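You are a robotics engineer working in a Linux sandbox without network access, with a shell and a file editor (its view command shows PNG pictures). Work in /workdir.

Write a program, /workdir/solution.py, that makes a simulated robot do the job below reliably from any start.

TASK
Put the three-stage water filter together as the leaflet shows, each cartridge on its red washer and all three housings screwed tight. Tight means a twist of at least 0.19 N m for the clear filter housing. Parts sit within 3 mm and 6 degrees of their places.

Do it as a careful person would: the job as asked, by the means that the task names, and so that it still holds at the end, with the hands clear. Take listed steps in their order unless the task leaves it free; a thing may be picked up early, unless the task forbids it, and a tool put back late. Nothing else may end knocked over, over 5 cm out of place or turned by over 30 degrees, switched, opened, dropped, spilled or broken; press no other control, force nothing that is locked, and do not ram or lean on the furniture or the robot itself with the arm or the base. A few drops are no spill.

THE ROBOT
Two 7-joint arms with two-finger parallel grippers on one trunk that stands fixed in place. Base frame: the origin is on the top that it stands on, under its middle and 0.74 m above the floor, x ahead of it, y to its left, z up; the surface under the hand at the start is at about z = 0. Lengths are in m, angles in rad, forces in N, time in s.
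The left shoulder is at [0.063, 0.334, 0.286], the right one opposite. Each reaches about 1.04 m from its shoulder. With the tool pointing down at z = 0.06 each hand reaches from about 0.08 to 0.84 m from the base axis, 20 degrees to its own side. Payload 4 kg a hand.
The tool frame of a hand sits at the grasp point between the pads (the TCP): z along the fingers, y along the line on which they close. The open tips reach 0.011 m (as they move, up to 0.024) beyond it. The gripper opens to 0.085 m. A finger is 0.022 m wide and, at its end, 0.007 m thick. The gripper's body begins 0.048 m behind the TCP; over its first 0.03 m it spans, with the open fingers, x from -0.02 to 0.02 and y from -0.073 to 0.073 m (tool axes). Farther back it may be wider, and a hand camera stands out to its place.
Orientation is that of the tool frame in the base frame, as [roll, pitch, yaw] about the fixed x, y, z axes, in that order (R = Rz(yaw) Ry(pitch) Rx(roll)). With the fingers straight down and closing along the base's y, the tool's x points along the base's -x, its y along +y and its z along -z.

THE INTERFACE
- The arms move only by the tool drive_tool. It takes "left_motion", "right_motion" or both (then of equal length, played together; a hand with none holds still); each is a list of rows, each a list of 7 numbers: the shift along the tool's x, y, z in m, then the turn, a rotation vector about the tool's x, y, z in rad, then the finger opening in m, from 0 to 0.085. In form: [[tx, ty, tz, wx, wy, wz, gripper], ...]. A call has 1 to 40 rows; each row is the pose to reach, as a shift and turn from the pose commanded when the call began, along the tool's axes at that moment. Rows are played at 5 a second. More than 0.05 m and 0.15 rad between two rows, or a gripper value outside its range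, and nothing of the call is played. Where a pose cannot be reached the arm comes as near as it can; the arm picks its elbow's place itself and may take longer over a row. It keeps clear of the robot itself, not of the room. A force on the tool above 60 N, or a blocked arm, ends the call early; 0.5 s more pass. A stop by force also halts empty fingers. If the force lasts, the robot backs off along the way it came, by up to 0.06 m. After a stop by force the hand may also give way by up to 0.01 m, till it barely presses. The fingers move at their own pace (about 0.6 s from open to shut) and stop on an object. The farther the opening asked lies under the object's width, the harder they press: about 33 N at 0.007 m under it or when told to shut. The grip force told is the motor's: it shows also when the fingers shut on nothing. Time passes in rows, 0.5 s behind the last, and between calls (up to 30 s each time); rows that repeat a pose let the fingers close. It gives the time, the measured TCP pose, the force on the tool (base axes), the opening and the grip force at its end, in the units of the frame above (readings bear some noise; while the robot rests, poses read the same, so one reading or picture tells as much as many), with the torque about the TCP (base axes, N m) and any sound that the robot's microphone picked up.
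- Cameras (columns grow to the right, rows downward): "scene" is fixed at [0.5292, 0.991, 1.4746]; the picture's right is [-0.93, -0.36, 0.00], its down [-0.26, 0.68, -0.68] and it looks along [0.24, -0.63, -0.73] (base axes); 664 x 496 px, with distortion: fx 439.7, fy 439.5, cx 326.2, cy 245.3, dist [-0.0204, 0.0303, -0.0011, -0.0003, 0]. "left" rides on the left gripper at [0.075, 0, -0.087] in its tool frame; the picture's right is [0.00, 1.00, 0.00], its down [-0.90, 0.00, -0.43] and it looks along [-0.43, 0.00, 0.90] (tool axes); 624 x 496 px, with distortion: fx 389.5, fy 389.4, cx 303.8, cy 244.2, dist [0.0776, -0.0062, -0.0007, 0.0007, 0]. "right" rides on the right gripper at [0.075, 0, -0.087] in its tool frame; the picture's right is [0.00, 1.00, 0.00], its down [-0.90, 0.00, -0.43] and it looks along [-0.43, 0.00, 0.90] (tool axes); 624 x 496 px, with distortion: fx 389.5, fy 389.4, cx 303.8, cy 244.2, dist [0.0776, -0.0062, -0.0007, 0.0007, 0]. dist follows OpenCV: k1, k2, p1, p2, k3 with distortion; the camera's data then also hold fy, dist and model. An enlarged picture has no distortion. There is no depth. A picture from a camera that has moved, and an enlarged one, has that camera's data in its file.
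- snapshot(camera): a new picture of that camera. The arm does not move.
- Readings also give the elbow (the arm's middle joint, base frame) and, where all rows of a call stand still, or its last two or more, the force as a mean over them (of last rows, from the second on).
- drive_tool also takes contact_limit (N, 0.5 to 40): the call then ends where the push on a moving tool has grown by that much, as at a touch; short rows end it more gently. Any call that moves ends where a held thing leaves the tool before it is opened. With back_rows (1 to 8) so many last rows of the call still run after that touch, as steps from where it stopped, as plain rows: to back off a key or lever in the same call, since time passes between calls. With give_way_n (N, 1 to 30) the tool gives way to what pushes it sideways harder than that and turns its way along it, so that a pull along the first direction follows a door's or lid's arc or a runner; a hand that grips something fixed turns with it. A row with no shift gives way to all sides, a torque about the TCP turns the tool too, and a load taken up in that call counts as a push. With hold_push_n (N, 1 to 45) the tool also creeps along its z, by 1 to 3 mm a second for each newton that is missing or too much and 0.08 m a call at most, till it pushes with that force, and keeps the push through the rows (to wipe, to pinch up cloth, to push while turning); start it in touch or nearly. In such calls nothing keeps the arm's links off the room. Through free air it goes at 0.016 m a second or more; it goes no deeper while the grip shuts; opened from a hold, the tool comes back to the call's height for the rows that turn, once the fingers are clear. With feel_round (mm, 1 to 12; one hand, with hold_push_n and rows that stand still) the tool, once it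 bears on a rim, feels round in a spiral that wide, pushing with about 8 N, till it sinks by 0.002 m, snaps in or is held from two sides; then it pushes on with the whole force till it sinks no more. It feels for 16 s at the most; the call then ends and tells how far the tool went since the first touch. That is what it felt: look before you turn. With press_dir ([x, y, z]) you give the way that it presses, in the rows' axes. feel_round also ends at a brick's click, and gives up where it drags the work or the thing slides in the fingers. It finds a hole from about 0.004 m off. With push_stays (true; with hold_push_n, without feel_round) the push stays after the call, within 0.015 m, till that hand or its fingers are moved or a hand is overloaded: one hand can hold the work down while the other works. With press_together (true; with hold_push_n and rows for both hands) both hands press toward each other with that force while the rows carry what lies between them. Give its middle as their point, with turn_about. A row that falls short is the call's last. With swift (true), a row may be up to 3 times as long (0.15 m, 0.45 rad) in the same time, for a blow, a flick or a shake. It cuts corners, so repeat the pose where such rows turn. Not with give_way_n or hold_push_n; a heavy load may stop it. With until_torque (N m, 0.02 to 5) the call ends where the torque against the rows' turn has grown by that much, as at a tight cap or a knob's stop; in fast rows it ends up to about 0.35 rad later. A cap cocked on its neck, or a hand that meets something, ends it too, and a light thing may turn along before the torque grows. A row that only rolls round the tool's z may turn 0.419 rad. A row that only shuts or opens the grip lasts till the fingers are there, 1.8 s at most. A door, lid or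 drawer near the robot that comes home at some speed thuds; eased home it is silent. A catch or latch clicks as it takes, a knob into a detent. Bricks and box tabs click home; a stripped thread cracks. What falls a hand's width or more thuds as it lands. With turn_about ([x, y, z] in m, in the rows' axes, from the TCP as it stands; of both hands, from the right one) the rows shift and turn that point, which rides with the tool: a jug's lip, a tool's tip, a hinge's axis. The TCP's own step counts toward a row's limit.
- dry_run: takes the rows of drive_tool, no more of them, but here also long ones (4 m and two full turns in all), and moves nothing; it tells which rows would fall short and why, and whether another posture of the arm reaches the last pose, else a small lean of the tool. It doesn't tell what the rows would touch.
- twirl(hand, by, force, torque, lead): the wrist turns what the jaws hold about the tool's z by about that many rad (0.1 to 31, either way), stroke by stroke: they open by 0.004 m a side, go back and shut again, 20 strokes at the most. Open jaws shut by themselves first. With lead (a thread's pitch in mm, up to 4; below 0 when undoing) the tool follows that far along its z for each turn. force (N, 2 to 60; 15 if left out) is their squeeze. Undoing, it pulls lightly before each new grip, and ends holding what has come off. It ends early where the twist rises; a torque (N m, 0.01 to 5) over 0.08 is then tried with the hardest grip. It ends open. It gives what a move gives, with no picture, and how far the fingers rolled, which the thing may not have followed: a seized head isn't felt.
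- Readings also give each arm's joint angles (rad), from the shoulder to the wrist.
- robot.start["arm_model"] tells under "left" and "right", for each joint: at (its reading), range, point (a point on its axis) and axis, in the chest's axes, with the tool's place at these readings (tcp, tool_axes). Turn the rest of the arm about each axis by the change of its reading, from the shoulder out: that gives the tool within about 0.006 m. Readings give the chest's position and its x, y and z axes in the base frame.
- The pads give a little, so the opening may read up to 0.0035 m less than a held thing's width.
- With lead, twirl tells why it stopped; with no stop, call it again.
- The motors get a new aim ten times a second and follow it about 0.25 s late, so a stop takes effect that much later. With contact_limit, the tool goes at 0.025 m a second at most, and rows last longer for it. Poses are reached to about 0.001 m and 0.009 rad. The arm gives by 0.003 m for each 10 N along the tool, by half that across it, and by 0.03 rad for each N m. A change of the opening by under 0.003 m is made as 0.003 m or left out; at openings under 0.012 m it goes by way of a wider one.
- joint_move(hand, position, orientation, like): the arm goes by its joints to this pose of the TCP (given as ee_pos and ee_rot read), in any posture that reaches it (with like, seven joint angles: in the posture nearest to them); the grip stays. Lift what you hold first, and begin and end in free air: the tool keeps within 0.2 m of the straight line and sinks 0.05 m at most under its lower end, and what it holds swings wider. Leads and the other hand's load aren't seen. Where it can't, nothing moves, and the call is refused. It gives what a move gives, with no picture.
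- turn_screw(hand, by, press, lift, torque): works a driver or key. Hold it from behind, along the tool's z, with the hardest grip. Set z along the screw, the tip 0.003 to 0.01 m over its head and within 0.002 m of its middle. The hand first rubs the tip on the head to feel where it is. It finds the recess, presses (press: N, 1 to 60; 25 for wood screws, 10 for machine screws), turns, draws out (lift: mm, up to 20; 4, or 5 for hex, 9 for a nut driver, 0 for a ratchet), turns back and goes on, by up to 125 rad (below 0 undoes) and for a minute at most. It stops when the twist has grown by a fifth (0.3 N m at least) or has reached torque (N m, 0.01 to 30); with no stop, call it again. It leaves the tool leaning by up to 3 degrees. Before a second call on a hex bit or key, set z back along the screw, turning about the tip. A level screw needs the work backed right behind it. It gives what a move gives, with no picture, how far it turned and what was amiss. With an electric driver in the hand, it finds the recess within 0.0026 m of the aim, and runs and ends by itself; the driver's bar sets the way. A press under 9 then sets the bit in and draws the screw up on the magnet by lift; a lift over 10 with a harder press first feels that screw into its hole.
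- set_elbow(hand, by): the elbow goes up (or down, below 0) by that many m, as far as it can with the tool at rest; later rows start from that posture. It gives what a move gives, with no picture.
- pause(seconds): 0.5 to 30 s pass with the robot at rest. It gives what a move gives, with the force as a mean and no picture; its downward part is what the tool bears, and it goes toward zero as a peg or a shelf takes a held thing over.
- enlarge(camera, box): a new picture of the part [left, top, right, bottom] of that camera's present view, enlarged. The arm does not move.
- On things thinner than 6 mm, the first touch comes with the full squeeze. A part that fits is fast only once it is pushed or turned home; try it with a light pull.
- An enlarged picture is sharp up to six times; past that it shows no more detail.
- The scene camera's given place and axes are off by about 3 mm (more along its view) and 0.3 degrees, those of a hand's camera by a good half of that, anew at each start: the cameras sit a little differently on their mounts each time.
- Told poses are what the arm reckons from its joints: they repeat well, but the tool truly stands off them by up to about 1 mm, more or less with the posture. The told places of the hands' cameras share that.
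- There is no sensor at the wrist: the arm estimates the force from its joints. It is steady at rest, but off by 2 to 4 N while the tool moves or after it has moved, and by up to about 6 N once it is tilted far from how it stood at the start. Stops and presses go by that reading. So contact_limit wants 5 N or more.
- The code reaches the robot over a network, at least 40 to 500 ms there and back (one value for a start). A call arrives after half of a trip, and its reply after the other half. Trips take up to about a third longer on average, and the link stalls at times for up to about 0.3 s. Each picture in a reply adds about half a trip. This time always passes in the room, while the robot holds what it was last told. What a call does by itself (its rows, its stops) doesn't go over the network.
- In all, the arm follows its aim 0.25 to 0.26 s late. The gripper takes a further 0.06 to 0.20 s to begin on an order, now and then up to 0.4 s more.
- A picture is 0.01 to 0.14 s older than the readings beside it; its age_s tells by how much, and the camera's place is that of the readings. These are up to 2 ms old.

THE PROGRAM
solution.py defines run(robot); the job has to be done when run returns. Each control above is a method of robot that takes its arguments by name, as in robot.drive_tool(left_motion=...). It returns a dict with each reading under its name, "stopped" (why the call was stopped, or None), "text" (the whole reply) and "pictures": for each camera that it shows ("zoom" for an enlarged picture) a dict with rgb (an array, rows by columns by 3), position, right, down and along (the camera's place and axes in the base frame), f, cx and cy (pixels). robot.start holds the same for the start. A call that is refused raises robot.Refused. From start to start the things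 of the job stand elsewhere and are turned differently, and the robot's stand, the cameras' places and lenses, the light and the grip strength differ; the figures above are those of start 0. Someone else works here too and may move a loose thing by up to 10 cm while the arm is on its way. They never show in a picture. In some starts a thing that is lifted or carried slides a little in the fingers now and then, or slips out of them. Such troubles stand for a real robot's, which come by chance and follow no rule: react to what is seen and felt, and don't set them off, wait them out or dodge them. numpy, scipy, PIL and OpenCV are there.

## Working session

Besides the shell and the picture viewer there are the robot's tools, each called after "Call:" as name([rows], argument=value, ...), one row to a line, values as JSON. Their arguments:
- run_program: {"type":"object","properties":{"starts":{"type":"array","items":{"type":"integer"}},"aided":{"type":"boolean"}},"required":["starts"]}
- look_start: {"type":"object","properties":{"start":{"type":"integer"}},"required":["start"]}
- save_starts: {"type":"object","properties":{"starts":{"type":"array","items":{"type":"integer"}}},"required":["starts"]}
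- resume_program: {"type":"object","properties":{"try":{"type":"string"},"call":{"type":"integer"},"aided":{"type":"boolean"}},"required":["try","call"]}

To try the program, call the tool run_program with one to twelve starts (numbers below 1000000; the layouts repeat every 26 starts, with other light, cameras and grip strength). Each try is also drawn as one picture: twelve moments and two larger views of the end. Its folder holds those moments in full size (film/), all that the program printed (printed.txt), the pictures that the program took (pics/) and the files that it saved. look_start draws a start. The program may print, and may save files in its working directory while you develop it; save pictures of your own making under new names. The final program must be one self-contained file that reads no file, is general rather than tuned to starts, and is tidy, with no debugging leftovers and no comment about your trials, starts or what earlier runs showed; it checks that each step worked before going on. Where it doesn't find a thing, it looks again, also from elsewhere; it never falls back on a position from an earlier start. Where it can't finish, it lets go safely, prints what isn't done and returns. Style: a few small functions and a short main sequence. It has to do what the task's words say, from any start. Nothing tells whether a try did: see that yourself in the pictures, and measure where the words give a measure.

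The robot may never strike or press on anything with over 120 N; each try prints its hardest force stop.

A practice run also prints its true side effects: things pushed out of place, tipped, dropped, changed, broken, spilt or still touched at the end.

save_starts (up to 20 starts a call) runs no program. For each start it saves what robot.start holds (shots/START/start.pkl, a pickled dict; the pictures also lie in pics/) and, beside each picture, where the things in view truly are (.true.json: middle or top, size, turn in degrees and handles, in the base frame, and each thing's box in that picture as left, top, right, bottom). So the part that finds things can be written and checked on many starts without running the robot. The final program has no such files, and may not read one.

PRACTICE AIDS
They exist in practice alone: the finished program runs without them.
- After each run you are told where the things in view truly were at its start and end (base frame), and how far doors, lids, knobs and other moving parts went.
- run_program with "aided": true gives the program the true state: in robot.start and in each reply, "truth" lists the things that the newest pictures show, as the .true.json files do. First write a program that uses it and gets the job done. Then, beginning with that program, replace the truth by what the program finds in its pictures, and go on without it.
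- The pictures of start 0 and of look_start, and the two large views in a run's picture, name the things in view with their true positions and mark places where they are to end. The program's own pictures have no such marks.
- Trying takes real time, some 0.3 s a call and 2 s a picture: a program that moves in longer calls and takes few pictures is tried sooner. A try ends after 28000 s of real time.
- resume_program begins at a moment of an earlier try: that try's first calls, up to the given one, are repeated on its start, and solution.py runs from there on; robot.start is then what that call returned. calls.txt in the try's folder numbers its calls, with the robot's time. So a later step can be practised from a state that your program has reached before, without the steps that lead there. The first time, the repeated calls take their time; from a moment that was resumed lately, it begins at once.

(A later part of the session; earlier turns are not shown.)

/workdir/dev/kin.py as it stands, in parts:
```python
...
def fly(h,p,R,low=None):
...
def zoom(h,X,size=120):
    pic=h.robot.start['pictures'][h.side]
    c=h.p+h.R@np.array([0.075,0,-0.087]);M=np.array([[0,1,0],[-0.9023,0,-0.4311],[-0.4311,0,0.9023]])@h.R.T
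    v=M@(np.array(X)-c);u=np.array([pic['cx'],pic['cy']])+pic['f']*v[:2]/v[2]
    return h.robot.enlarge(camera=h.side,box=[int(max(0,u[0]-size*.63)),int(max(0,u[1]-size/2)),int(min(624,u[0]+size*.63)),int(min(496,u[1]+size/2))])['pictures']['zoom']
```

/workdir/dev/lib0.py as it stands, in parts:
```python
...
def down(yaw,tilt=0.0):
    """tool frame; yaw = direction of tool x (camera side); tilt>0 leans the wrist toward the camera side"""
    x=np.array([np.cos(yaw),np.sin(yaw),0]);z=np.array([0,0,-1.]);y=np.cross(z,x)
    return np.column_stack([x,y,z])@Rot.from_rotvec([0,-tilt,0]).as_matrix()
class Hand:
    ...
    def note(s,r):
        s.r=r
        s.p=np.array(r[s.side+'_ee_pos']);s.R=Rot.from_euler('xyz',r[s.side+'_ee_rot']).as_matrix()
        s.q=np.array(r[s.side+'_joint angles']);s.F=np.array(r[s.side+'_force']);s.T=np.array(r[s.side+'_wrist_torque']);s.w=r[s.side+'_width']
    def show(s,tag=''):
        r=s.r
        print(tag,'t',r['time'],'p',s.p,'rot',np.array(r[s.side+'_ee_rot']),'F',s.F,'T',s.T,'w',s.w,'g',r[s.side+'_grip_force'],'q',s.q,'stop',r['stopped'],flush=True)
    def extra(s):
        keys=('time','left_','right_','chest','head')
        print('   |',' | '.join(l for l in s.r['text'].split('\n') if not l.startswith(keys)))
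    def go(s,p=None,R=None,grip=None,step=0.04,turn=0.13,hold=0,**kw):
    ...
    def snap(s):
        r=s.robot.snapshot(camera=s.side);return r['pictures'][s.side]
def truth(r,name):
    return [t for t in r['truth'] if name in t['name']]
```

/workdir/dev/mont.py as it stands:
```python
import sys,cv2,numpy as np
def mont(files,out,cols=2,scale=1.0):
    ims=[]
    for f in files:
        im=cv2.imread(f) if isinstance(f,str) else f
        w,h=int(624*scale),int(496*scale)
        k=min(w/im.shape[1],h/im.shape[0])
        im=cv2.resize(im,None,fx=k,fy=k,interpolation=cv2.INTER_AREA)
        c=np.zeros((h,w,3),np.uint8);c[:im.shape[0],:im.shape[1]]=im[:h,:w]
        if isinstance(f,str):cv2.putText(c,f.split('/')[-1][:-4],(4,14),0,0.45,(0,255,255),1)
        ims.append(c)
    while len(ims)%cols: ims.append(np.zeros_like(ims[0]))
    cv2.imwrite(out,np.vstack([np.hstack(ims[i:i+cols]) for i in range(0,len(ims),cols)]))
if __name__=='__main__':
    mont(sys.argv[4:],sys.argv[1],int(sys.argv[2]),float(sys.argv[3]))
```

View /workdir/view/m.jpg

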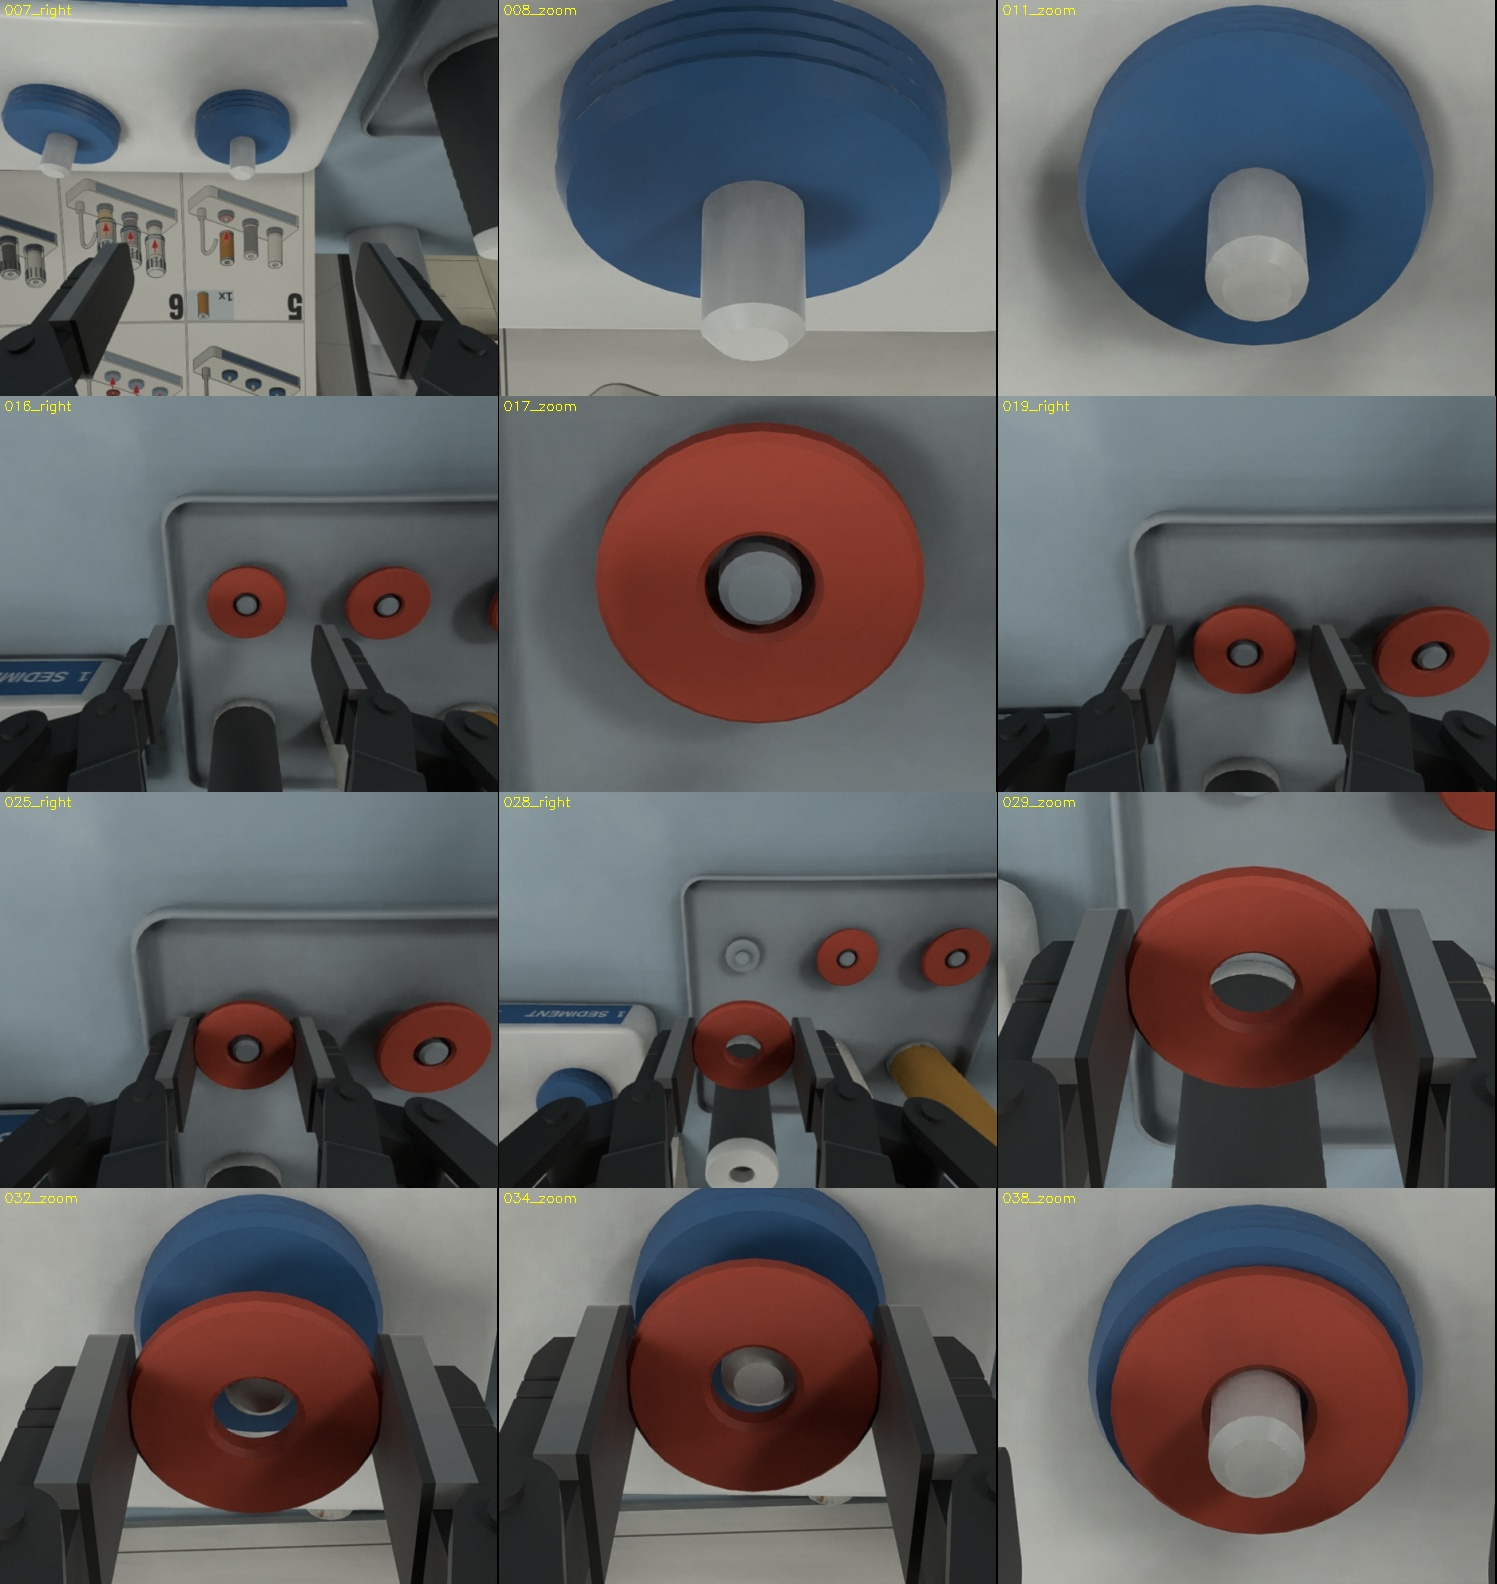

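```bash
cd /workdir/dev; cat >> kin.py <<'E'
def tr(r,name):
    print('   truth',[(t['centre'],t['yaw'],t['tilt']) for t in truth(r,name)])
def settle(h,p,R):
    h.go(p,R)
    h.show('at')
E
cat > e3.py <<'E'
def run(robot):
    R=Hand(robot,'right');L=Hand(robot,'left')
    R.go([0.372,-0.128,0.25])
    D=down(np.pi/2)
    R.go([0.375,-0.315,0.25],D,grip=0.06);R.go([0.375,-0.315,0.16],D);R.show();R.snap();zoom(R,[0.375,-0.315,0.1],170)
    R.go([0.375,-0.315,0.10],D,step=0.015);R.show()
    R.go(grip=0.03,hold=3);R.show('grip');R.snap()
    R.go([0.375,-0.315,0.24],D);R.show('lift');R.snap();tr(R.r,'white')
    R.go([0.3715,-0.128,0.24],D);R.go([0.3715,-0.128,0.18],D);R.show();R.snap();tr(R.r,'white')
    R.go([0.3715,-0.128,0.145],D,step=0.004,contact_limit=8);R.show('down');R.extra();tr(R.r,'white');R.snap()
    R.go(grip=0.06,hold=2);R.go([0.372,-0.128,0.26]);r=robot.snapshot(camera='right');tr(r,'white');tr(r,'base')
    R.go([0.45,-0.35,0.35])
    D=down(-np.pi/2)
    fly(L,[0.375,0.295,0.25],D,[0.375,0.295,0.11]);L.go([0.375,0.295,0.18],D,grip=0.08);L.snap();zoom(L,[0.375,0.295,0.1],220)
    L.go([0.375,0.295,0.115],D,step=0.015);L.show();L.snap()
    L.go(grip=0.045,hold=3);L.show('grip');L.snap()
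    L.go([0.375,0.295,0.36],D);L.show('lift');L.snap();tr(L.r,'housing')
    L.go([0.3715,-0.128,0.36],D);L.show();L.go([0.3715,-0.128,0.28],D);L.show();L.snap();tr(L.r,'housing')
    L.go([0.3715,-0.128,0.14],D,step=0.005,contact_limit=8);L.show('down');L.extra();L.snap();tr(L.r,'housing')
E
cat lib0.py kin.py e3.py > ../solution.py; tail -2 ../runs/005_start12/calls.txt
```

```text
32 40.9 s enlarge
33 41.0 s snapshot
```

Call:
resume_program(try="005_start12", call=33, aided=true)

```text
start 12: the program crashed; ended at 69 s after 22 calls; force stops 0; side effects: none; picture: runs/006_start12/film.png
truly, at the start (base frame, m): water filter base middle [0.372, -0.018, 0.106], turned 90.0 degrees; red sealing washer middle [0.468, -0.385, 0.016], turned 90.0 degrees; red sealing washer middle [0.468, -0.315, 0.016], turned 90.0 degrees; red sealing washer middle [0.468, -0.245, 0.016], turned 90.0 degrees; white sediment cartridge middle [0.375, -0.315, 0.054], turned 90.0 degrees; black carbon cartridge middle [0.375, -0.245, 0.054], turned 90.0 degrees; orange resin cartridge middle [0.375, -0.385, 0.054], turned 90.0 degrees; clear filter housing middle [0.465, 0.233, 0.065], turned 90.0 degrees; clear filter housing middle [0.375, 0.295, 0.065], turned 90.0 degrees; clear filter housing middle [0.465, 0.357, 0.065], turned 90.0 degrees; rack crank middle [0.3, -0.59, 0.492], turned to 0.0 degrees (shut 0.0, open 1080.0); cartridge tray middle [0.42, -0.315, 0.01], turned 90.0 degrees; housing tray middle [0.42, 0.295, 0.007], turned 90.0 degrees; water filter leaflet middle [0.177, 0.018, 0.133], turned 93.0 degrees
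truly, at the end (base frame, m): water filter base middle [0.372, -0.018, 0.106], turned 90.0 degrees; red sealing washer middle [0.468, -0.385, 0.016], turned 90.0 degrees; red sealing washer middle [0.468, -0.315, 0.016], turned 90.0 degrees; white sediment cartridge middle [0.372, -0.127, 0.107], turned 90.0 degrees; black carbon cartridge middle [0.375, -0.245, 0.054], turned 90.0 degrees; orange resin cartridge middle [0.375, -0.385, 0.054], turned 90.0 degrees; clear filter housing middle [0.465, 0.233, 0.065], turned 90.0 degrees; clear filter housing middle [0.375, 0.295, 0.065], turned 90.0 degrees; clear filter housing middle [0.465, 0.357, 0.065], turned 90.0 degrees; housing tray middle [0.42, 0.295, 0.007], turned 90.0 degrees; cartridge tray middle [0.42, -0.315, 0.01], turned 90.0 degrees; water filter leaflet middle [0.177, 0.018, 0.133], turned 93.0 degrees
truly, parts that move: rack crank turns from 0 (shut) to 1080 (open) degrees: 0 at the start, 0 to 0 on the way, 0 at the end
1  1.573] stop None
 t 48.4 p [ 0.3745 -0.3152  0.1002] rot [-3.139  0.005  1.567] F [-2.4  2.5 -2.1] T [-0.41 -0.27 -0.09] w 0.06 g 0.1 q [ 0.117  0.368  0.087  2.227 -0.049  0.55   1.574] stop None
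grip t 50.2 p [ 0.3747 -0.3153  0.1002] rot [-3.139  0.005  1.567] F [-2.5  2.4 -2.5] T [-0.35 -0.28 -0.07] w 0.038 g 23.1 q [ 0.113  0.368  0.086  2.227 -0.049  0.552  1.576] stop None
lift t 51.8 p [ 0.3739 -0.3148  0.2399] rot [3.138 0.002 1.569] F [-1.3  0.4 -2.1] T [-0.02 -0.16 -0.11] w 0.038 g 23.2 q [ 0.161  0.093  0.126  1.995 -0.01   1.051  1.539] stop None
   truth [([0.374, -0.315, 0.194], 90.0, 1)]
 t 56.0 p [ 0.3707 -0.1268  0.1801] rot [3.14  0.    1.576] F [-2.2  0.7 -1.4] T [-0.05 -0.24  0.01] w 0.038 g 23.1 q [ 0.503  0.309 -0.094  1.943  0.037  0.888  0.96 ] stop None
   truth [([0.371, -0.126, 0.134], 91.0, 1)]
down t 58.4 p [ 0.3714 -0.1278  0.1533] rot [3.14  0.    1.565] F [-2.   0.3  2.1] T [-0.07 -0.12 -0.02] w 0.038 g 23.7 q [ 0.525  0.353 -0.061  1.986  0.03   0.803  0.962] stop stopped in row 9 (right hand): the force on the tool changed by as much as was asked; the commanded pose now lies on the row's line, as far along as the tool got
   | right joints allow a turn about the tool's z of: [5.411, -3.316] | stopped in row 9 (right hand): the force on the tool changed by as much as was asked; the commanded pose now lies on the row's line, as far along as the tool got
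   truth [([0.371, -0.127, 0.107], 90.0, 1)]
   truth [([0.372, -0.127, 0.107], 90.0, 0)]
   truth [([0.372, -0.018, 0.106], 90.0, 0)]
plan [ 0.108   0.091   0.0018  1.9613 -0.0003  1.0894  1.4647] 0.32142099231629917
fly t 67.9 p [0.3746 0.2944 0.2502] rot [ 3.138  0.002 -1.569] F [0.9 0.9 0.7] T [ 0.09  0.1  -0.02] w 0.0852 g 0.1 q [ 0.07   0.094 -0.044  1.958  0.007  1.094  1.452] stop None
   | 
Traceback (most recent call last):
  File "solution.py", line 112, in run
    fly(L,[0.375,0.295,0.25],D,[0.375,0.295,0.11]);L.go([0.375,0.295,0.18],D,grip=0.08);L.snap();zoom(L,[0.375,0.295,0.1],220)
                                                                                                 ~~~~^^^^^^^^^^^^^^^^^^^^^^^^^
  File "solution.py", line 90, in zoom
    pic=h.robot.start['pictures'][h.side]
        ~~~~~~~~~~~~~~~~~~~~~~~~~^^^^^^^^
KeyError: 'left'
```

```bash
cd /workdir/dev; sed -i "s/pic=h.robot.start\['pictures'\]\[h.side\]/pic=dict(cx=303.8,cy=244.2,f=389.5)/" kin.py; cat > e3.py <<'E'
def run(robot):
    R=Hand(robot,'right');L=Hand(robot,'left')
    D=down(-np.pi/2)
    zoom(L,[0.375,0.295,0.1],220)
    L.go([0.375,0.295,0.12],D,step=0.015);L.show();L.snap()
    L.go(grip=0.045,hold=3);L.show('grip');L.snap()
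    L.go([0.375,0.295,0.36],D);L.show('lift');L.snap();tr(L.r,'housing')
    L.go([0.3715,-0.128,0.36],D);L.show();L.go([0.3715,-0.128,0.29],D);L.show();L.snap();tr(L.r,'housing')
    L.go([0.3715,-0.128,0.2],D,step=0.005,contact_limit=8);L.show('down');L.snap();tr(L.r,'housing')
    L.go([0.3715,-0.128,0.14],D,step=0.003,contact_limit=8);L.show('down');L.extra();L.snap();tr(L.r,'housing')
E
cat lib0.py kin.py e3.py > ../solution.py; tail -3 ../runs/006_start12/calls.txt
```

```text
53 67.9 s joint_move
54 68.8 s drive_tool
55 68.9 s snapshot
```

Call:
resume_program(try="006_start12", call=55, aided=true)

```text
start 12: the program ran to its end; ended at 87 s after 14 calls; force stops 0; side effects: filter housing1 is still touched; picture: runs/007_start12/film.png
truly, at the start (base frame, m): water filter base middle [0.372, -0.018, 0.106], turned 90.0 degrees; red sealing washer middle [0.468, -0.385, 0.016], turned 90.0 degrees; red sealing washer middle [0.468, -0.315, 0.016], turned 90.0 degrees; red sealing washer middle [0.468, -0.245, 0.016], turned 90.0 degrees; white sediment cartridge middle [0.375, -0.315, 0.054], turned 90.0 degrees; black carbon cartridge middle [0.375, -0.245, 0.054], turned 90.0 degrees; orange resin cartridge middle [0.375, -0.385, 0.054], turned 90.0 degrees; clear filter housing middle [0.465, 0.233, 0.065], turned 90.0 degrees; clear filter housing middle [0.375, 0.295, 0.065], turned 90.0 degrees; clear filter housing middle [0.465, 0.357, 0.065], turned 90.0 degrees; rack crank middle [0.3, -0.59, 0.492], turned to 0.0 degrees (shut 0.0, open 1080.0); cartridge tray middle [0.42, -0.315, 0.01], turned 90.0 degrees; housing tray middle [0.42, 0.295, 0.007], turned 90.0 degrees; water filter leaflet middle [0.177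, 0.018, 0.133], turned 93.0 degrees
truly, at the end (base frame, m): water filter base middle [0.372, -0.018, 0.106], turned 90.0 degrees; red sealing washer middle [0.468, -0.385, 0.016], turned 90.0 degrees; red sealing washer middle [0.468, -0.315, 0.016], turned 90.0 degrees; red sealing washer middle [0.371, -0.128, 0.055], turned 79.0 degrees; white sediment cartridge middle [0.372, -0.127, 0.107], turned 90.0 degrees; black carbon cartridge middle [0.375, -0.245, 0.054], turned 90.0 degrees; orange resin cartridge middle [0.375, -0.385, 0.054], turned 90.0 degrees; clear filter housing middle [0.465, 0.233, 0.065], turned 90.0 degrees; clear filter housing middle [0.371, -0.128, 0.11], turned 90.0 degrees; clear filter housing middle [0.465, 0.357, 0.065], turned 90.0 degrees; water filter leaflet middle [0.177, 0.018, 0.133], turned 93.0 degrees; cartridge tray middle [0.42, -0.315, 0.01], turned 90.0 degrees
truly, parts that move: rack crank turns from 0 (shut) to 1080 (open) degrees: 0 at the start, 0 to 0 on the way, 0 at the end
 t 70.6 p [0.3755 0.2946 0.1198] rot [ 3.141  0.    -1.576] F [0.2 0.2 1.3] T [-0.11  0.03  0.01] w 0.0804 g 0.0 q [ 0.096  0.325 -0.014  2.194  0.007  0.623  1.463] stop None
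grip t 72.5 p [0.3755 0.2945 0.1197] rot [-3.14   0.    -1.576] F [0.2 0.1 1. ] T [-0.08  0.05 -0.02] w 0.0548 g 21.2 q [ 0.096  0.325 -0.014  2.196  0.007  0.621  1.463] stop None
lift t 74.6 p [0.3741 0.2958 0.3604] rot [ 3.14   0.002 -1.567] F [ 1.1  0.1 -0.4] T [ 0.07  0.08 -0.07] w 0.0548 g 20.8 q [ 0.08   0.01  -0.026  1.677  0.002  1.456  1.461] stop None
   truth [([0.465, 0.233, 0.065], 90.0, 0), ([0.374, 0.296, 0.306], 91.0, 0), ([0.465, 0.357, 0.065], 90.0, 0), ([0.42, 0.295, 0.007], 90.0, 0)]
 t 77.5 p [ 0.371  -0.1286  0.3613] rot [-3.14  -0.005 -1.574] F [0.  1.  0.3] T [-0.02  0.02 -0.02] w 0.0548 g 21.0 q [ 0.843  0.63  -0.314  0.826  0.183  1.702  0.501] stop None
 t 78.5 p [ 0.3717 -0.1277  0.2901] rot [-3.136  0.    -1.566] F [-0.5 -0.4 -0.2] T [ 0.06 -0.15 -0.03] w 0.0548 g 21.0 q [ 0.84   0.627 -0.274  1.058  0.164  1.475  0.487] stop None
   truth [([0.465, 0.233, 0.065], 90.0, 0), ([0.372, -0.127, 0.235], 91.0, 0), ([0.465, 0.357, 0.065], 90.0, 0)]
down t 83.1 p [ 0.3713 -0.1276  0.1992] rot [ 3.138  0.005 -1.576] F [ 0.1 -1.6  0.4] T [ 0.25 -0.04  0.09] w 0.0548 g 20.4 q [ 0.827  0.688 -0.272  1.246  0.18   1.237  0.476] stop None
   truth [([0.465, 0.233, 0.065], 90.0, 0), ([0.371, -0.127, 0.144], 90.0, 0), ([0.465, 0.357, 0.065], 90.0, 0)]
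down t 86.7 p [ 0.3715 -0.1284  0.165 ] rot [ 3.138  0.004 -1.576] F [1.9 0.2 2.1] T [0.04 0.22 0.06] w 0.0548 g 21.2 q [ 0.827  0.721 -0.267  1.3    0.19   1.15   0.466] stop stopped in row 15 (left hand): the force on the tool changed by as much as was asked; the commanded pose now lies on the row's line, as far along as the tool got
   | left joints allow a turn about the tool's z of: [3.142, -4.363] | stopped in row 15 (left hand): the force on the tool changed by as much as was asked; the commanded pose now lies on the row's line, as far along as the tool got
   truth [([0.465, 0.233, 0.065], 90.0, 0), ([0.371, -0.128, 0.11], 90.0, 0), ([0.465, 0.357, 0.065], 90.0, 0)]
```

```bash
cd /workdir; ls runs/007*/pics/*.png | wc -l; python3 dev/mont.py view/m.jpg 4 0.75 $(ls runs/006_start12/pics/*.png | tail -8) $(ls runs/007_start12/pics/*.png | tail -7); tail -2 runs/007_start12/calls.txt
```

```text
8
68 86.7 s drive_tool
69 86.7 s snapshot
```

View /workdir/view/m.jpg

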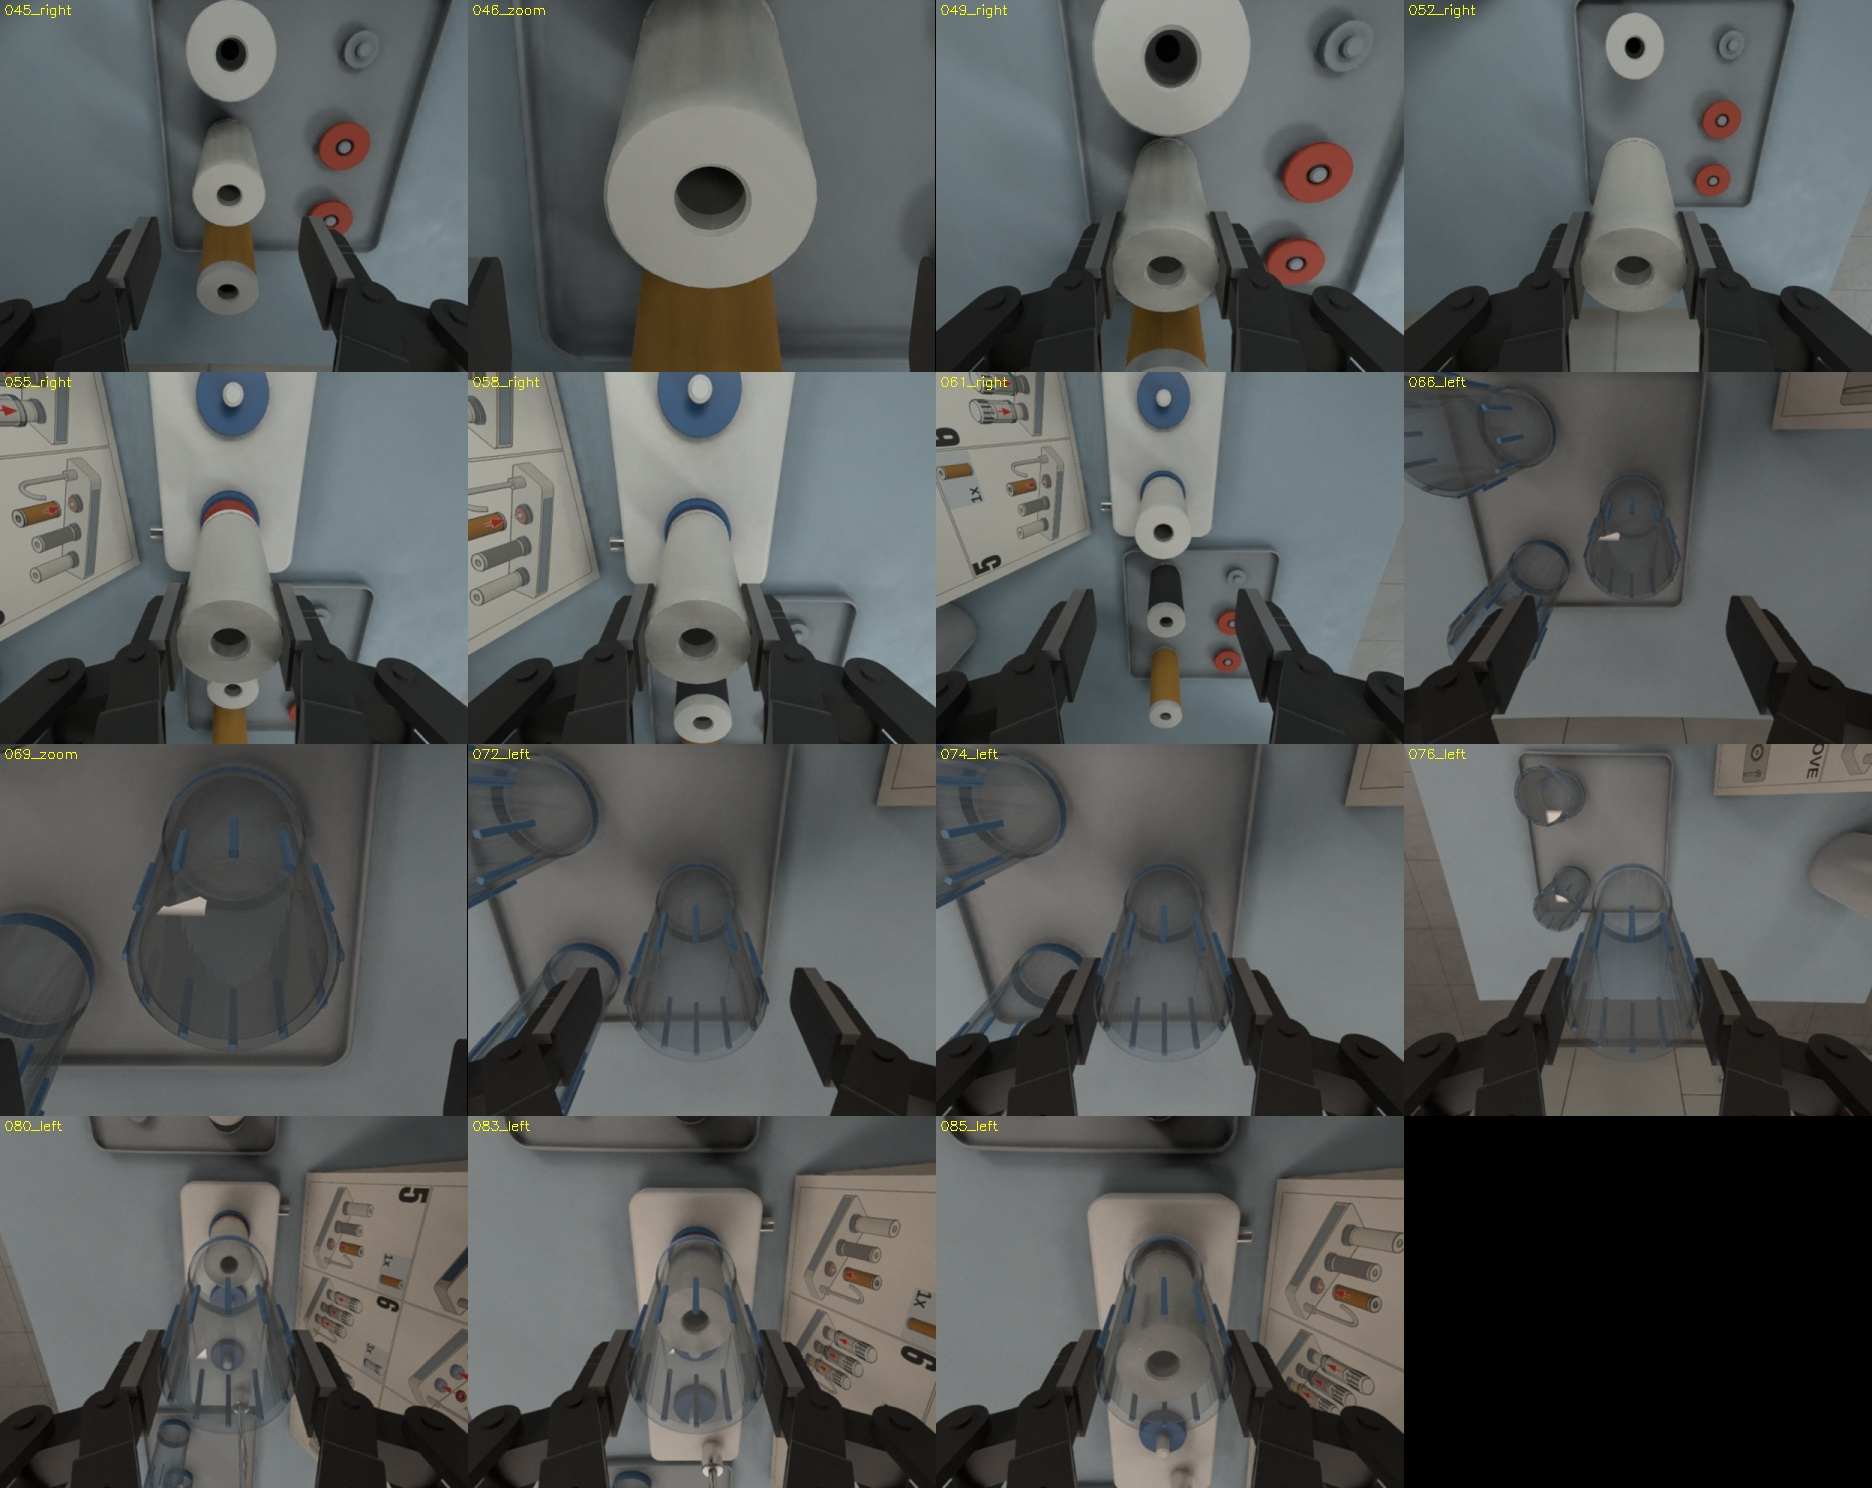

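```bash
cd /workdir/dev; cat >> kin.py <<'E'
def rows(h,rs,**kw):
    h.note(h.robot.drive_tool(**{h.side+'_motion':[[float(v) for v in r] for r in rs]},**kw))
def brief(h,tag,near):
    t=min(truth(h.r,'housing'),key=lambda t:np.linalg.norm(np.array(t['centre'][:2])-near))
    b=truth(h.r,'base')
    print(tag,'t',h.r['time'],'p',h.p,'yaw %.3f'%h.r[h.side+'_ee_rot'][2],'F',h.F,'Tz',h.T[2],'w',h.w,h.r[h.side+'_grip_force'],t['centre'],t['yaw'],t['tilt'],[(x['centre'][:2],x['yaw']) for x in b],(h.r['stopped'] or '')[:150])
E
cat > e4.py <<'E'
def run(robot):
    L=Hand(robot,'left');n=np.array([0.372,-0.128])
    for k in range(14):
        for j in range(2):
            rows(L,[[0,0,0.0,0,0,0.2*i,0.0] for i in range(1,6)],hold_push_n=5,until_torque=0.25);brief(L,'turn',n)
            if L.r['stopped']:break
        if L.r['stopped']:break
        rows(L,[[0,0,0,0,0,0,0.066]]*2+[[0,0,0,0,0,-0.4*i,0.066] for i in range(1,6)]+[[0,0,0,0,0,-2,0.066]]+[[0,0,0,0,0,-2,0.0]]*2);brief(L,'back',n)
    L.extra();L.note(robot.pause(seconds=1));brief(L,'pause',n)
    L.snap()
    print('\n'*50,'.'*1500)
E
cat lib0.py kin.py e4.py > ../solution.py
```

```text
(no output)
```

Call:
resume_program(try="007_start12", call=69, aided=true)

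```text
start 12: the program ran to its end; ended at 173 s after 30 calls; force stops 0; side effects: filter housing1 is still touched; picture: runs/008_start12/film.png
truly, at the start (base frame, m): water filter base middle [0.372, -0.018, 0.106], turned 90.0 degrees; red sealing washer middle [0.468, -0.385, 0.016], turned 90.0 degrees; red sealing washer middle [0.468, -0.315, 0.016], turned 90.0 degrees; red sealing washer middle [0.468, -0.245, 0.016], turned 90.0 degrees; white sediment cartridge middle [0.375, -0.315, 0.054], turned 90.0 degrees; black carbon cartridge middle [0.375, -0.245, 0.054], turned 90.0 degrees; orange resin cartridge middle [0.375, -0.385, 0.054], turned 90.0 degrees; clear filter housing middle [0.465, 0.233, 0.065], turned 90.0 degrees; clear filter housing middle [0.375, 0.295, 0.065], turned 90.0 degrees; clear filter housing middle [0.465, 0.357, 0.065], turned 90.0 degrees; rack crank middle [0.3, -0.59, 0.492], turned to 0.0 degrees (shut 0.0, open 1080.0); cartridge tray middle [0.42, -0.315, 0.01], turned 90.0 degrees; housing tray middle [0.42, 0.295, 0.007], turned 90.0 degrees; water filter leaflet middle [0.177, 0.018, 0.133], turned 93.0 degrees
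truly, at the end (base frame, m): water filter base middle [0.373, -0.018, 0.106], turned 90.0 degrees; red sealing washer middle [0.468, -0.385, 0.016], turned 90.0 degrees; red sealing washer middle [0.468, -0.315, 0.016], turned 90.0 degrees; red sealing washer middle [0.372, -0.128, 0.055], turned 80.0 degrees; white sediment cartridge middle [0.372, -0.127, 0.107], turned 90.0 degrees; black carbon cartridge middle [0.375, -0.245, 0.054], turned 90.0 degrees; orange resin cartridge middle [0.375, -0.385, 0.054], turned 90.0 degrees; clear filter housing middle [0.465, 0.233, 0.065], turned 90.0 degrees; clear filter housing middle [0.372, -0.128, 0.101], turned 104.0 degrees; clear filter housing middle [0.465, 0.357, 0.065], turned 90.0 degrees; cartridge tray middle [0.42, -0.315, 0.01], turned 90.0 degrees; water filter leaflet middle [0.177, 0.018, 0.133], turned 93.0 degrees; housing tray middle [0.42, 0.295, 0.007], turned 90.0 degrees
truly, parts that move: rack crank turns from 0 (shut) to 1080 (open) degrees: 0 at the start, 0 to 0 on the way, 0 at the end
.5 [0.372, -0.128, 0.102] -164.0 0 [([0.372, -0.018], 90.0)] 
turn t 164.6 p [ 0.3718 -0.1281  0.1403] yaw 2.713 F [-0.2  2.2  5.6] Tz 0.07 w 0.056 23.4 [0.372, -0.128, 0.102] 139.0 0 [([0.372, -0.018], 90.0)] 
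back t 169.2 p [ 0.3723 -0.1282  0.1381] yaw -1.569 F [3.  0.3 1. ] Tz -0.1 w 0.0552 22.9 [0.372, -0.128, 0.102] 139.0 0 [([0.373, -0.018], 90.0)] 
turn t 171.0 p [ 0.3722 -0.1282  0.1379] yaw -2.183 F [1.3 0.8 1.2] Tz -0.19 w 0.0552 23.3 [0.372, -0.128, 0.101] 104.0 0 [([0.373, -0.018], 90.0)] stopped in row 4 (left hand): the torque grew by the amount asked; the commanded pose is now the measured one
   | left joints allow a turn about the tool's z of: [2.443, -5.061] | stopped in row 4 (left hand): the torque grew by the amount asked; the commanded pose is now the measured one
pause t 172.6 p [ 0.3722 -0.1282  0.1379] yaw -2.183 F [0.5 0.5 0.7] Tz -0.18 w 0.0552 24.0 [0.372, -0.128, 0.101] 104.0 0 [([0.373, -0.018], 90.0)] 


















































 ............................................................................................................................................................................................................................................................................................................................................................................................................................................................................................................................................................................................................................................................................................................................................................................................................................................................................................................................................................................................................................................................................................................................................................................................................................................................................................................................................................................................................................................................................................................................................................
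```

```bash
cd /workdir; grep -v '^\s*\.*$' runs/008_start12/printed.txt | cut -c1-330
```

```text
turn t 88.8 p [ 0.3713 -0.1283  0.1646] yaw -2.573 F [-0.3  1.   5.2] Tz -0.01 w 0.0548 20.8 [0.371, -0.128, 0.11] 33.0 0 [([0.372, -0.018], 90.0)] 
turn t 91.5 p [ 0.3711 -0.1281  0.1642] yaw 2.714 F [-0.6 -0.5  5. ] Tz 0.04 w 0.0548 20.9 [0.371, -0.128, 0.109] -24.0 0 [([0.372, -0.018], 90.0)] 
back t 95.8 p [ 0.3715 -0.1286  0.1631] yaw -1.571 F [-0.6 -2.5  2.8] Tz -0.09 w 0.056 23.9 [0.371, -0.128, 0.109] -24.0 0 [([0.372, -0.018], 90.0)] 
turn t 98.5 p [ 0.371  -0.1283  0.1625] yaw -2.573 F [-0.9 -1.8  4.9] Tz -0.05 w 0.056 23.8 [0.371, -0.128, 0.109] -82.0 0 [([0.372, -0.018], 90.0)] 
turn t 101.1 p [ 0.371  -0.1278  0.162 ] yaw 2.710 F [-1.7  0.5  3.8] Tz 0.06 w 0.056 24.3 [0.371, -0.128, 0.108] -139.0 0 [([0.372, -0.018], 90.0)] 
back t 105.4 p [ 0.3717 -0.1279  0.1608] yaw -1.573 F [1.  1.  1.2] Tz -0.05 w 0.0552 23.4 [0.371, -0.128, 0.108] -139.0 0 [([0.372, -0.018], 90.0)] 
turn t 107.5 p [ 0.3715 -0.128   0.1604] yaw -2.573 F [-0.1  0.3  4.2] Tz -0.05 w 0.0552 23.5 [0.371, -0.128, 0.108] 164.0 0 [([0.372, -0.018], 90.0)] 
turn t 110.7 p [ 0.3715 -0.1279  0.1599] yaw 2.712 F [-0.6  0.2  4.4] Tz 0.17 w 0.0552 23.8 [0.371, -0.128, 0.107] 106.0 0 [([0.372, -0.018], 90.0)] 
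back t 115.6 p [ 0.3716 -0.1283  0.1579] yaw -1.572 F [ 0.5  0.2 -0.6] Tz 0.13 w 0.056 23.4 [0.371, -0.128, 0.107] 106.0 0 [([0.372, -0.018], 90.0)] 
turn t 117.7 p [ 0.3712 -0.1282  0.1574] yaw -2.567 F [-0.7  1.2  4.5] Tz -0.03 w 0.056 23.6 [0.371, -0.128, 0.107] 49.0 0 [([0.372, -0.018], 90.0)] 
turn t 119.8 p [ 0.3712 -0.1278  0.157 ] yaw 2.714 F [0.  1.1 4.3] Tz 0.07 w 0.056 24.1 [0.372, -0.128, 0.106] -8.0 0 [([0.372, -0.018], 90.0)] 
back t 124.0 p [ 0.3717 -0.1278  0.1549] yaw -1.571 F [0.1 0.3 0.3] Tz 0.12 w 0.0552 24.2 [0.372, -0.128, 0.106] -8.0 0 [([0.372, -0.018], 90.0)] 
turn t 126.1 p [ 0.3717 -0.128   0.1544] yaw -2.571 F [0.1 0.7 5.1] Tz 0.06 w 0.0552 24.0 [0.372, -0.128, 0.106] -65.0 0 [([0.372, -0.018], 90.0)] 
turn t 128.2 p [ 0.3716 -0.128   0.154 ] yaw 2.711 F [-1.4  0.2  5.6] Tz -0.08 w 0.0552 23.5 [0.372, -0.128, 0.105] -123.0 0 [([0.372, -0.018], 90.0)] 
back t 132.7 p [ 0.3718 -0.1286  0.1514] yaw -1.572 F [0.4 0.6 0.3] Tz -0.09 w 0.0556 24.1 [0.372, -0.128, 0.105] -123.0 0 [([0.372, -0.018], 90.0)] 
turn t 135.3 p [ 0.3712 -0.1283  0.1512] yaw -2.569 F [0.1 1.2 4.6] Tz 0.06 w 0.0556 23.6 [0.372, -0.128, 0.105] -180.0 0 [([0.372, -0.018], 90.0)] 
turn t 137.4 p [ 0.3712 -0.1276  0.1506] yaw 2.716 F [-2.5  1.3  4. ] Tz 0.02 w 0.0556 23.8 [0.372, -0.128, 0.104] 123.0 0 [([0.372, -0.018], 90.0)] 
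back t 142.3 p [ 0.3721 -0.1277  0.1479] yaw -1.569 F [1.1 2.8 0. ] Tz 0.03 w 0.0556 24.1 [0.372, -0.128, 0.104] 123.0 0 [([0.372, -0.018], 90.0)] 
turn t 144.4 p [ 0.3723 -0.1279  0.1475] yaw -2.566 F [-0.7  4.   4.2] Tz 0.09 w 0.0556 23.5 [0.372, -0.128, 0.104] 66.0 0 [([0.372, -0.018], 90.0)] 
turn t 146.5 p [ 0.3721 -0.128   0.1469] yaw 2.711 F [-0.6  2.2  5.2] Tz 0.13 w 0.0556 23.9 [0.372, -0.128, 0.103] 8.0 0 [([0.372, -0.018], 90.0)] 
back t 151.4 p [ 0.372  -0.1283  0.1444] yaw -1.574 F [-0.3  0.1 -0.2] Tz -0.1 w 0.0552 23.8 [0.372, -0.128, 0.103] 8.0 0 [([0.372, -0.018], 90.0)] 
turn t 153.5 p [ 0.3716 -0.1283  0.1439] yaw -2.572 F [-0.8  1.4  4.4] Tz 0.13 w 0.0552 23.8 [0.372, -0.128, 0.103] -49.0 0 [([0.372, -0.018], 90.0)] 
turn t 155.5 p [ 0.3717 -0.128   0.1437] yaw 2.715 F [-1.5  1.3  5.9] Tz 0.07 w 0.0552 23.9 [0.372, -0.128, 0.102] -106.0 0 [([0.372, -0.018], 90.0)] 
back t 160.4 p [ 0.3721 -0.1279  0.141 ] yaw -1.573 F [0.8 2.5 0.8] Tz 0.0 w 0.056 23.6 [0.372, -0.128, 0.102] -106.0 0 [([0.372, -0.018], 90.0)] 
turn t 162.5 p [ 0.3721 -0.128   0.1405] yaw -2.573 F [-1.5  3.1  4.5] Tz 0.15 w 0.056 23.5 [0.372, -0.128, 0.102] -164.0 0 [([0.372, -0.018], 90.0)] 
turn t 164.6 p [ 0.3718 -0.1281  0.1403] yaw 2.713 F [-0.2  2.2  5.6] Tz 0.07 w 0.056 23.4 [0.372, -0.128, 0.102] 139.0 0 [([0.372, -0.018], 90.0)] 
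back t 169.2 p [ 0.3723 -0.1282  0.1381] yaw -1.569 F [3.  0.3 1. ] Tz -0.1 w 0.0552 22.9 [0.372, -0.128, 0.102] 139.0 0 [([0.373, -0.018], 90.0)] 
turn t 171.0 p [ 0.3722 -0.1282  0.1379] yaw -2.183 F [1.3 0.8 1.2] Tz -0.19 w 0.0552 23.3 [0.372, -0.128, 0.101] 104.0 0 [([0.373, -0.018], 90.0)] stopped in row 4 (left hand): the torque grew by the amount asked; the commanded pose is now the measured one
   | left joints allow a turn about the tool's z of: [2.443, -5.061] | stopped in row 4 (left hand): the torque grew by the amount asked; the commanded pose is now the measured one
pause t 172.6 p [ 0.3722 -0.1282  0.1379] yaw -2.183 F [0.5 0.5 0.7] Tz -0.18 w 0.0552 24.0 [0.372, -0.128, 0.101] 104.0 0 [([0.373, -0.018], 90.0)] 
```

```bash
cd /workdir/dev; cat > e5.py <<'E'
def run(robot):
    L=Hand(robot,'left');n=np.array([0.372,-0.128])
    for j in range(14):
        rows(L,[[0,0,0.0,0,0,0.04*i,0.0] for i in range(1,4)]+[[0,0,0,0,0,0.12,0]]*3);brief(L,'turn',n)
        if L.r['stopped']:break
    print('.'*1800)
E
cat lib0.py kin.py e5.py > ../solution.py; tail -1 ../runs/008_start12/calls.txt; sed -i 's/    print(.\..\*1800)/    print(" "*1800)/' ../solution.py
```

```text
99 172.7 s snapshot
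```

Call:
resume_program(try="008_start12", call=99, aided=true)

```text
start 12: the program ran to its end; ended at 198 s after 14 calls; force stops 0; side effects: filter housing1 is still touched; picture: runs/009_start12/film.png
truly, at the start (base frame, m): water filter base middle [0.372, -0.018, 0.106], turned 90.0 degrees; red sealing washer middle [0.468, -0.385, 0.016], turned 90.0 degrees; red sealing washer middle [0.468, -0.315, 0.016], turned 90.0 degrees; red sealing washer middle [0.468, -0.245, 0.016], turned 90.0 degrees; white sediment cartridge middle [0.375, -0.315, 0.054], turned 90.0 degrees; black carbon cartridge middle [0.375, -0.245, 0.054], turned 90.0 degrees; orange resin cartridge middle [0.375, -0.385, 0.054], turned 90.0 degrees; clear filter housing middle [0.465, 0.233, 0.065], turned 90.0 degrees; clear filter housing middle [0.375, 0.295, 0.065], turned 90.0 degrees; clear filter housing middle [0.465, 0.357, 0.065], turned 90.0 degrees; rack crank middle [0.3, -0.59, 0.492], turned to 0.0 degrees (shut 0.0, open 1080.0); cartridge tray middle [0.42, -0.315, 0.01], turned 90.0 degrees; housing tray middle [0.42, 0.295, 0.007], turned 90.0 degrees; water filter leaflet middle [0.177, 0.018, 0.133], turned 93.0 degrees
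truly, at the end (base frame, m): water filter base middle [0.373, -0.018, 0.106], turned 90.0 degrees; red sealing washer middle [0.468, -0.385, 0.016], turned 90.0 degrees; red sealing washer middle [0.468, -0.315, 0.016], turned 90.0 degrees; red sealing washer middle [0.372, -0.128, 0.055], turned 79.0 degrees; white sediment cartridge middle [0.372, -0.127, 0.107], turned 90.0 degrees; black carbon cartridge middle [0.375, -0.245, 0.054], turned 90.0 degrees; orange resin cartridge middle [0.375, -0.385, 0.054], turned 90.0 degrees; clear filter housing middle [0.465, 0.233, 0.065], turned 90.0 degrees; clear filter housing middle [0.372, -0.128, 0.101], turned 90.0 degrees; clear filter housing middle [0.465, 0.357, 0.065], turned 90.0 degrees; cartridge tray middle [0.42, -0.315, 0.01], turned 90.0 degrees; water filter leaflet middle [0.177, 0.018, 0.133], turned 93.0 degrees; housing tray middle [0.42, 0.295, 0.007], turned 90.0 degrees
truly, parts that move: rack crank turns from 0 (shut) to 1080 (open) degrees: 0 at the start, 0 to 0 on the way, 0 at the end
 2.923 F [-0.4 -1.   1.2] Tz 0.5 w 0.0544 23.6 [0.372, -0.128, 0.101] 90.0 0 [([0.373, -0.018], 90.0)] 
turn t 192.2 p [ 0.3718 -0.1279  0.1375] yaw 2.806 F [-0.7 -1.   1.3] Tz 0.58 w 0.0556 24.0 [0.372, -0.128, 0.101] 90.0 0 [([0.373, -0.018], 90.0)] 
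turn t 193.9 p [ 0.373  -0.1284  0.1376] yaw 2.679 F [ 2.4 -2.4  1.2] Tz 0.38 w 0.056 23.9 [0.372, -0.128, 0.101] 90.0 0 [([0.373, -0.018], 90.0)] 
turn t 195.7 p [ 0.3711 -0.1275  0.1377] yaw 2.553 F [-1.7  1.9  1.7] Tz 0.21 w 0.0552 23.9 [0.372, -0.128, 0.101] 90.0 0 [([0.373, -0.018], 90.0)] 
turn t 197.5 p [ 0.3701 -0.1267  0.1379] yaw 2.449 F [-4.1  3.7  2.3] Tz 0.61 w 0.0548 23.3 [0.372, -0.128, 0.101] 90.0 0 [([0.373, -0.018], 90.0)]
```

```bash
cd /workdir; grep -v '^\s*\.*$' runs/009_start12/printed.txt | cut -c1-330
```

```text
turn t 174.5 p [ 0.3721 -0.1281  0.1378] yaw -2.288 F [0.2 0.1 0.7] Tz 0.18 w 0.0552 23.5 [0.372, -0.128, 0.101] 98.0 0 [([0.373, -0.018], 90.0)] 
turn t 176.3 p [ 0.372  -0.1281  0.1378] yaw -2.405 F [-0.9 -0.9 -0.3] Tz 0.32 w 0.0552 24.0 [0.372, -0.128, 0.101] 91.0 0 [([0.373, -0.018], 90.0)] 
turn t 178.0 p [ 0.3729 -0.1274  0.1378] yaw -2.510 F [ 1.4  1.8 -0.2] Tz 0.74 w 0.0552 23.8 [0.372, -0.128, 0.101] 90.0 0 [([0.373, -0.018], 90.0)] 
turn t 179.8 p [ 0.3708 -0.129   0.1373] yaw -2.641 F [-2.1  0.2  0.7] Tz 0.65 w 0.056 23.7 [0.372, -0.128, 0.101] 90.0 0 [([0.373, -0.018], 90.0)] 
turn t 181.6 p [ 0.3727 -0.1278  0.1374] yaw -2.758 F [ 2.1 -0.3  0.3] Tz 0.36 w 0.056 24.3 [0.372, -0.128, 0.101] 90.0 0 [([0.373, -0.018], 90.0)] 
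turn t 183.3 p [ 0.3695 -0.1289  0.1377] yaw -2.885 F [-3.1 -0.5  1.7] Tz 0.26 w 0.0548 23.6 [0.372, -0.128, 0.101] 90.0 0 [([0.373, -0.018], 90.0)] 
turn t 185.1 p [ 0.3706 -0.1283  0.1377] yaw -2.997 F [-3.6 -0.3  2.3] Tz 0.73 w 0.0552 24.0 [0.372, -0.128, 0.101] 90.0 0 [([0.373, -0.018], 90.0)] 
turn t 186.9 p [ 0.3734 -0.128   0.1376] yaw -3.117 F [2.4 0.2 0.3] Tz 0.52 w 0.056 24.0 [0.372, -0.128, 0.101] 90.0 0 [([0.373, -0.018], 90.0)] 
turn t 188.6 p [ 0.3709 -0.128   0.1376] yaw 3.035 F [-2.   1.3  1.3] Tz 0.32 w 0.0556 24.3 [0.372, -0.128, 0.101] 90.0 0 [([0.373, -0.018], 90.0)] 
turn t 190.4 p [ 0.3723 -0.128   0.1377] yaw 2.923 F [-0.4 -1.   1.2] Tz 0.5 w 0.0544 23.6 [0.372, -0.128, 0.101] 90.0 0 [([0.373, -0.018], 90.0)] 
turn t 192.2 p [ 0.3718 -0.1279  0.1375] yaw 2.806 F [-0.7 -1.   1.3] Tz 0.58 w 0.0556 24.0 [0.372, -0.128, 0.101] 90.0 0 [([0.373, -0.018], 90.0)] 
turn t 193.9 p [ 0.373  -0.1284  0.1376] yaw 2.679 F [ 2.4 -2.4  1.2] Tz 0.38 w 0.056 23.9 [0.372, -0.128, 0.101] 90.0 0 [([0.373, -0.018], 90.0)] 
turn t 195.7 p [ 0.3711 -0.1275  0.1377] yaw 2.553 F [-1.7  1.9  1.7] Tz 0.21 w 0.0552 23.9 [0.372, -0.128, 0.101] 90.0 0 [([0.373, -0.018], 90.0)] 
turn t 197.5 p [ 0.3701 -0.1267  0.1379] yaw 2.449 F [-4.1  3.7  2.3] Tz 0.61 w 0.0548 23.3 [0.372, -0.128, 0.101] 90.0 0 [([0.373, -0.018], 90.0)] 
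```

```bash
cd /workdir/dev; cat > e6.py <<'E'
def run(robot):
    L=Hand(robot,'left');n=np.array([0.372,-0.128])
    for by in (1.0,2.0,6,15,3):
        L.note(robot.twirl(hand='left',by=by,force=20,torque=0.3,lead=3));brief(L,'twirl',n);L.extra()
    print(' '*1800)
E
cat lib0.py kin.py e6.py > ../solution.py
```

```text
(no output)
```

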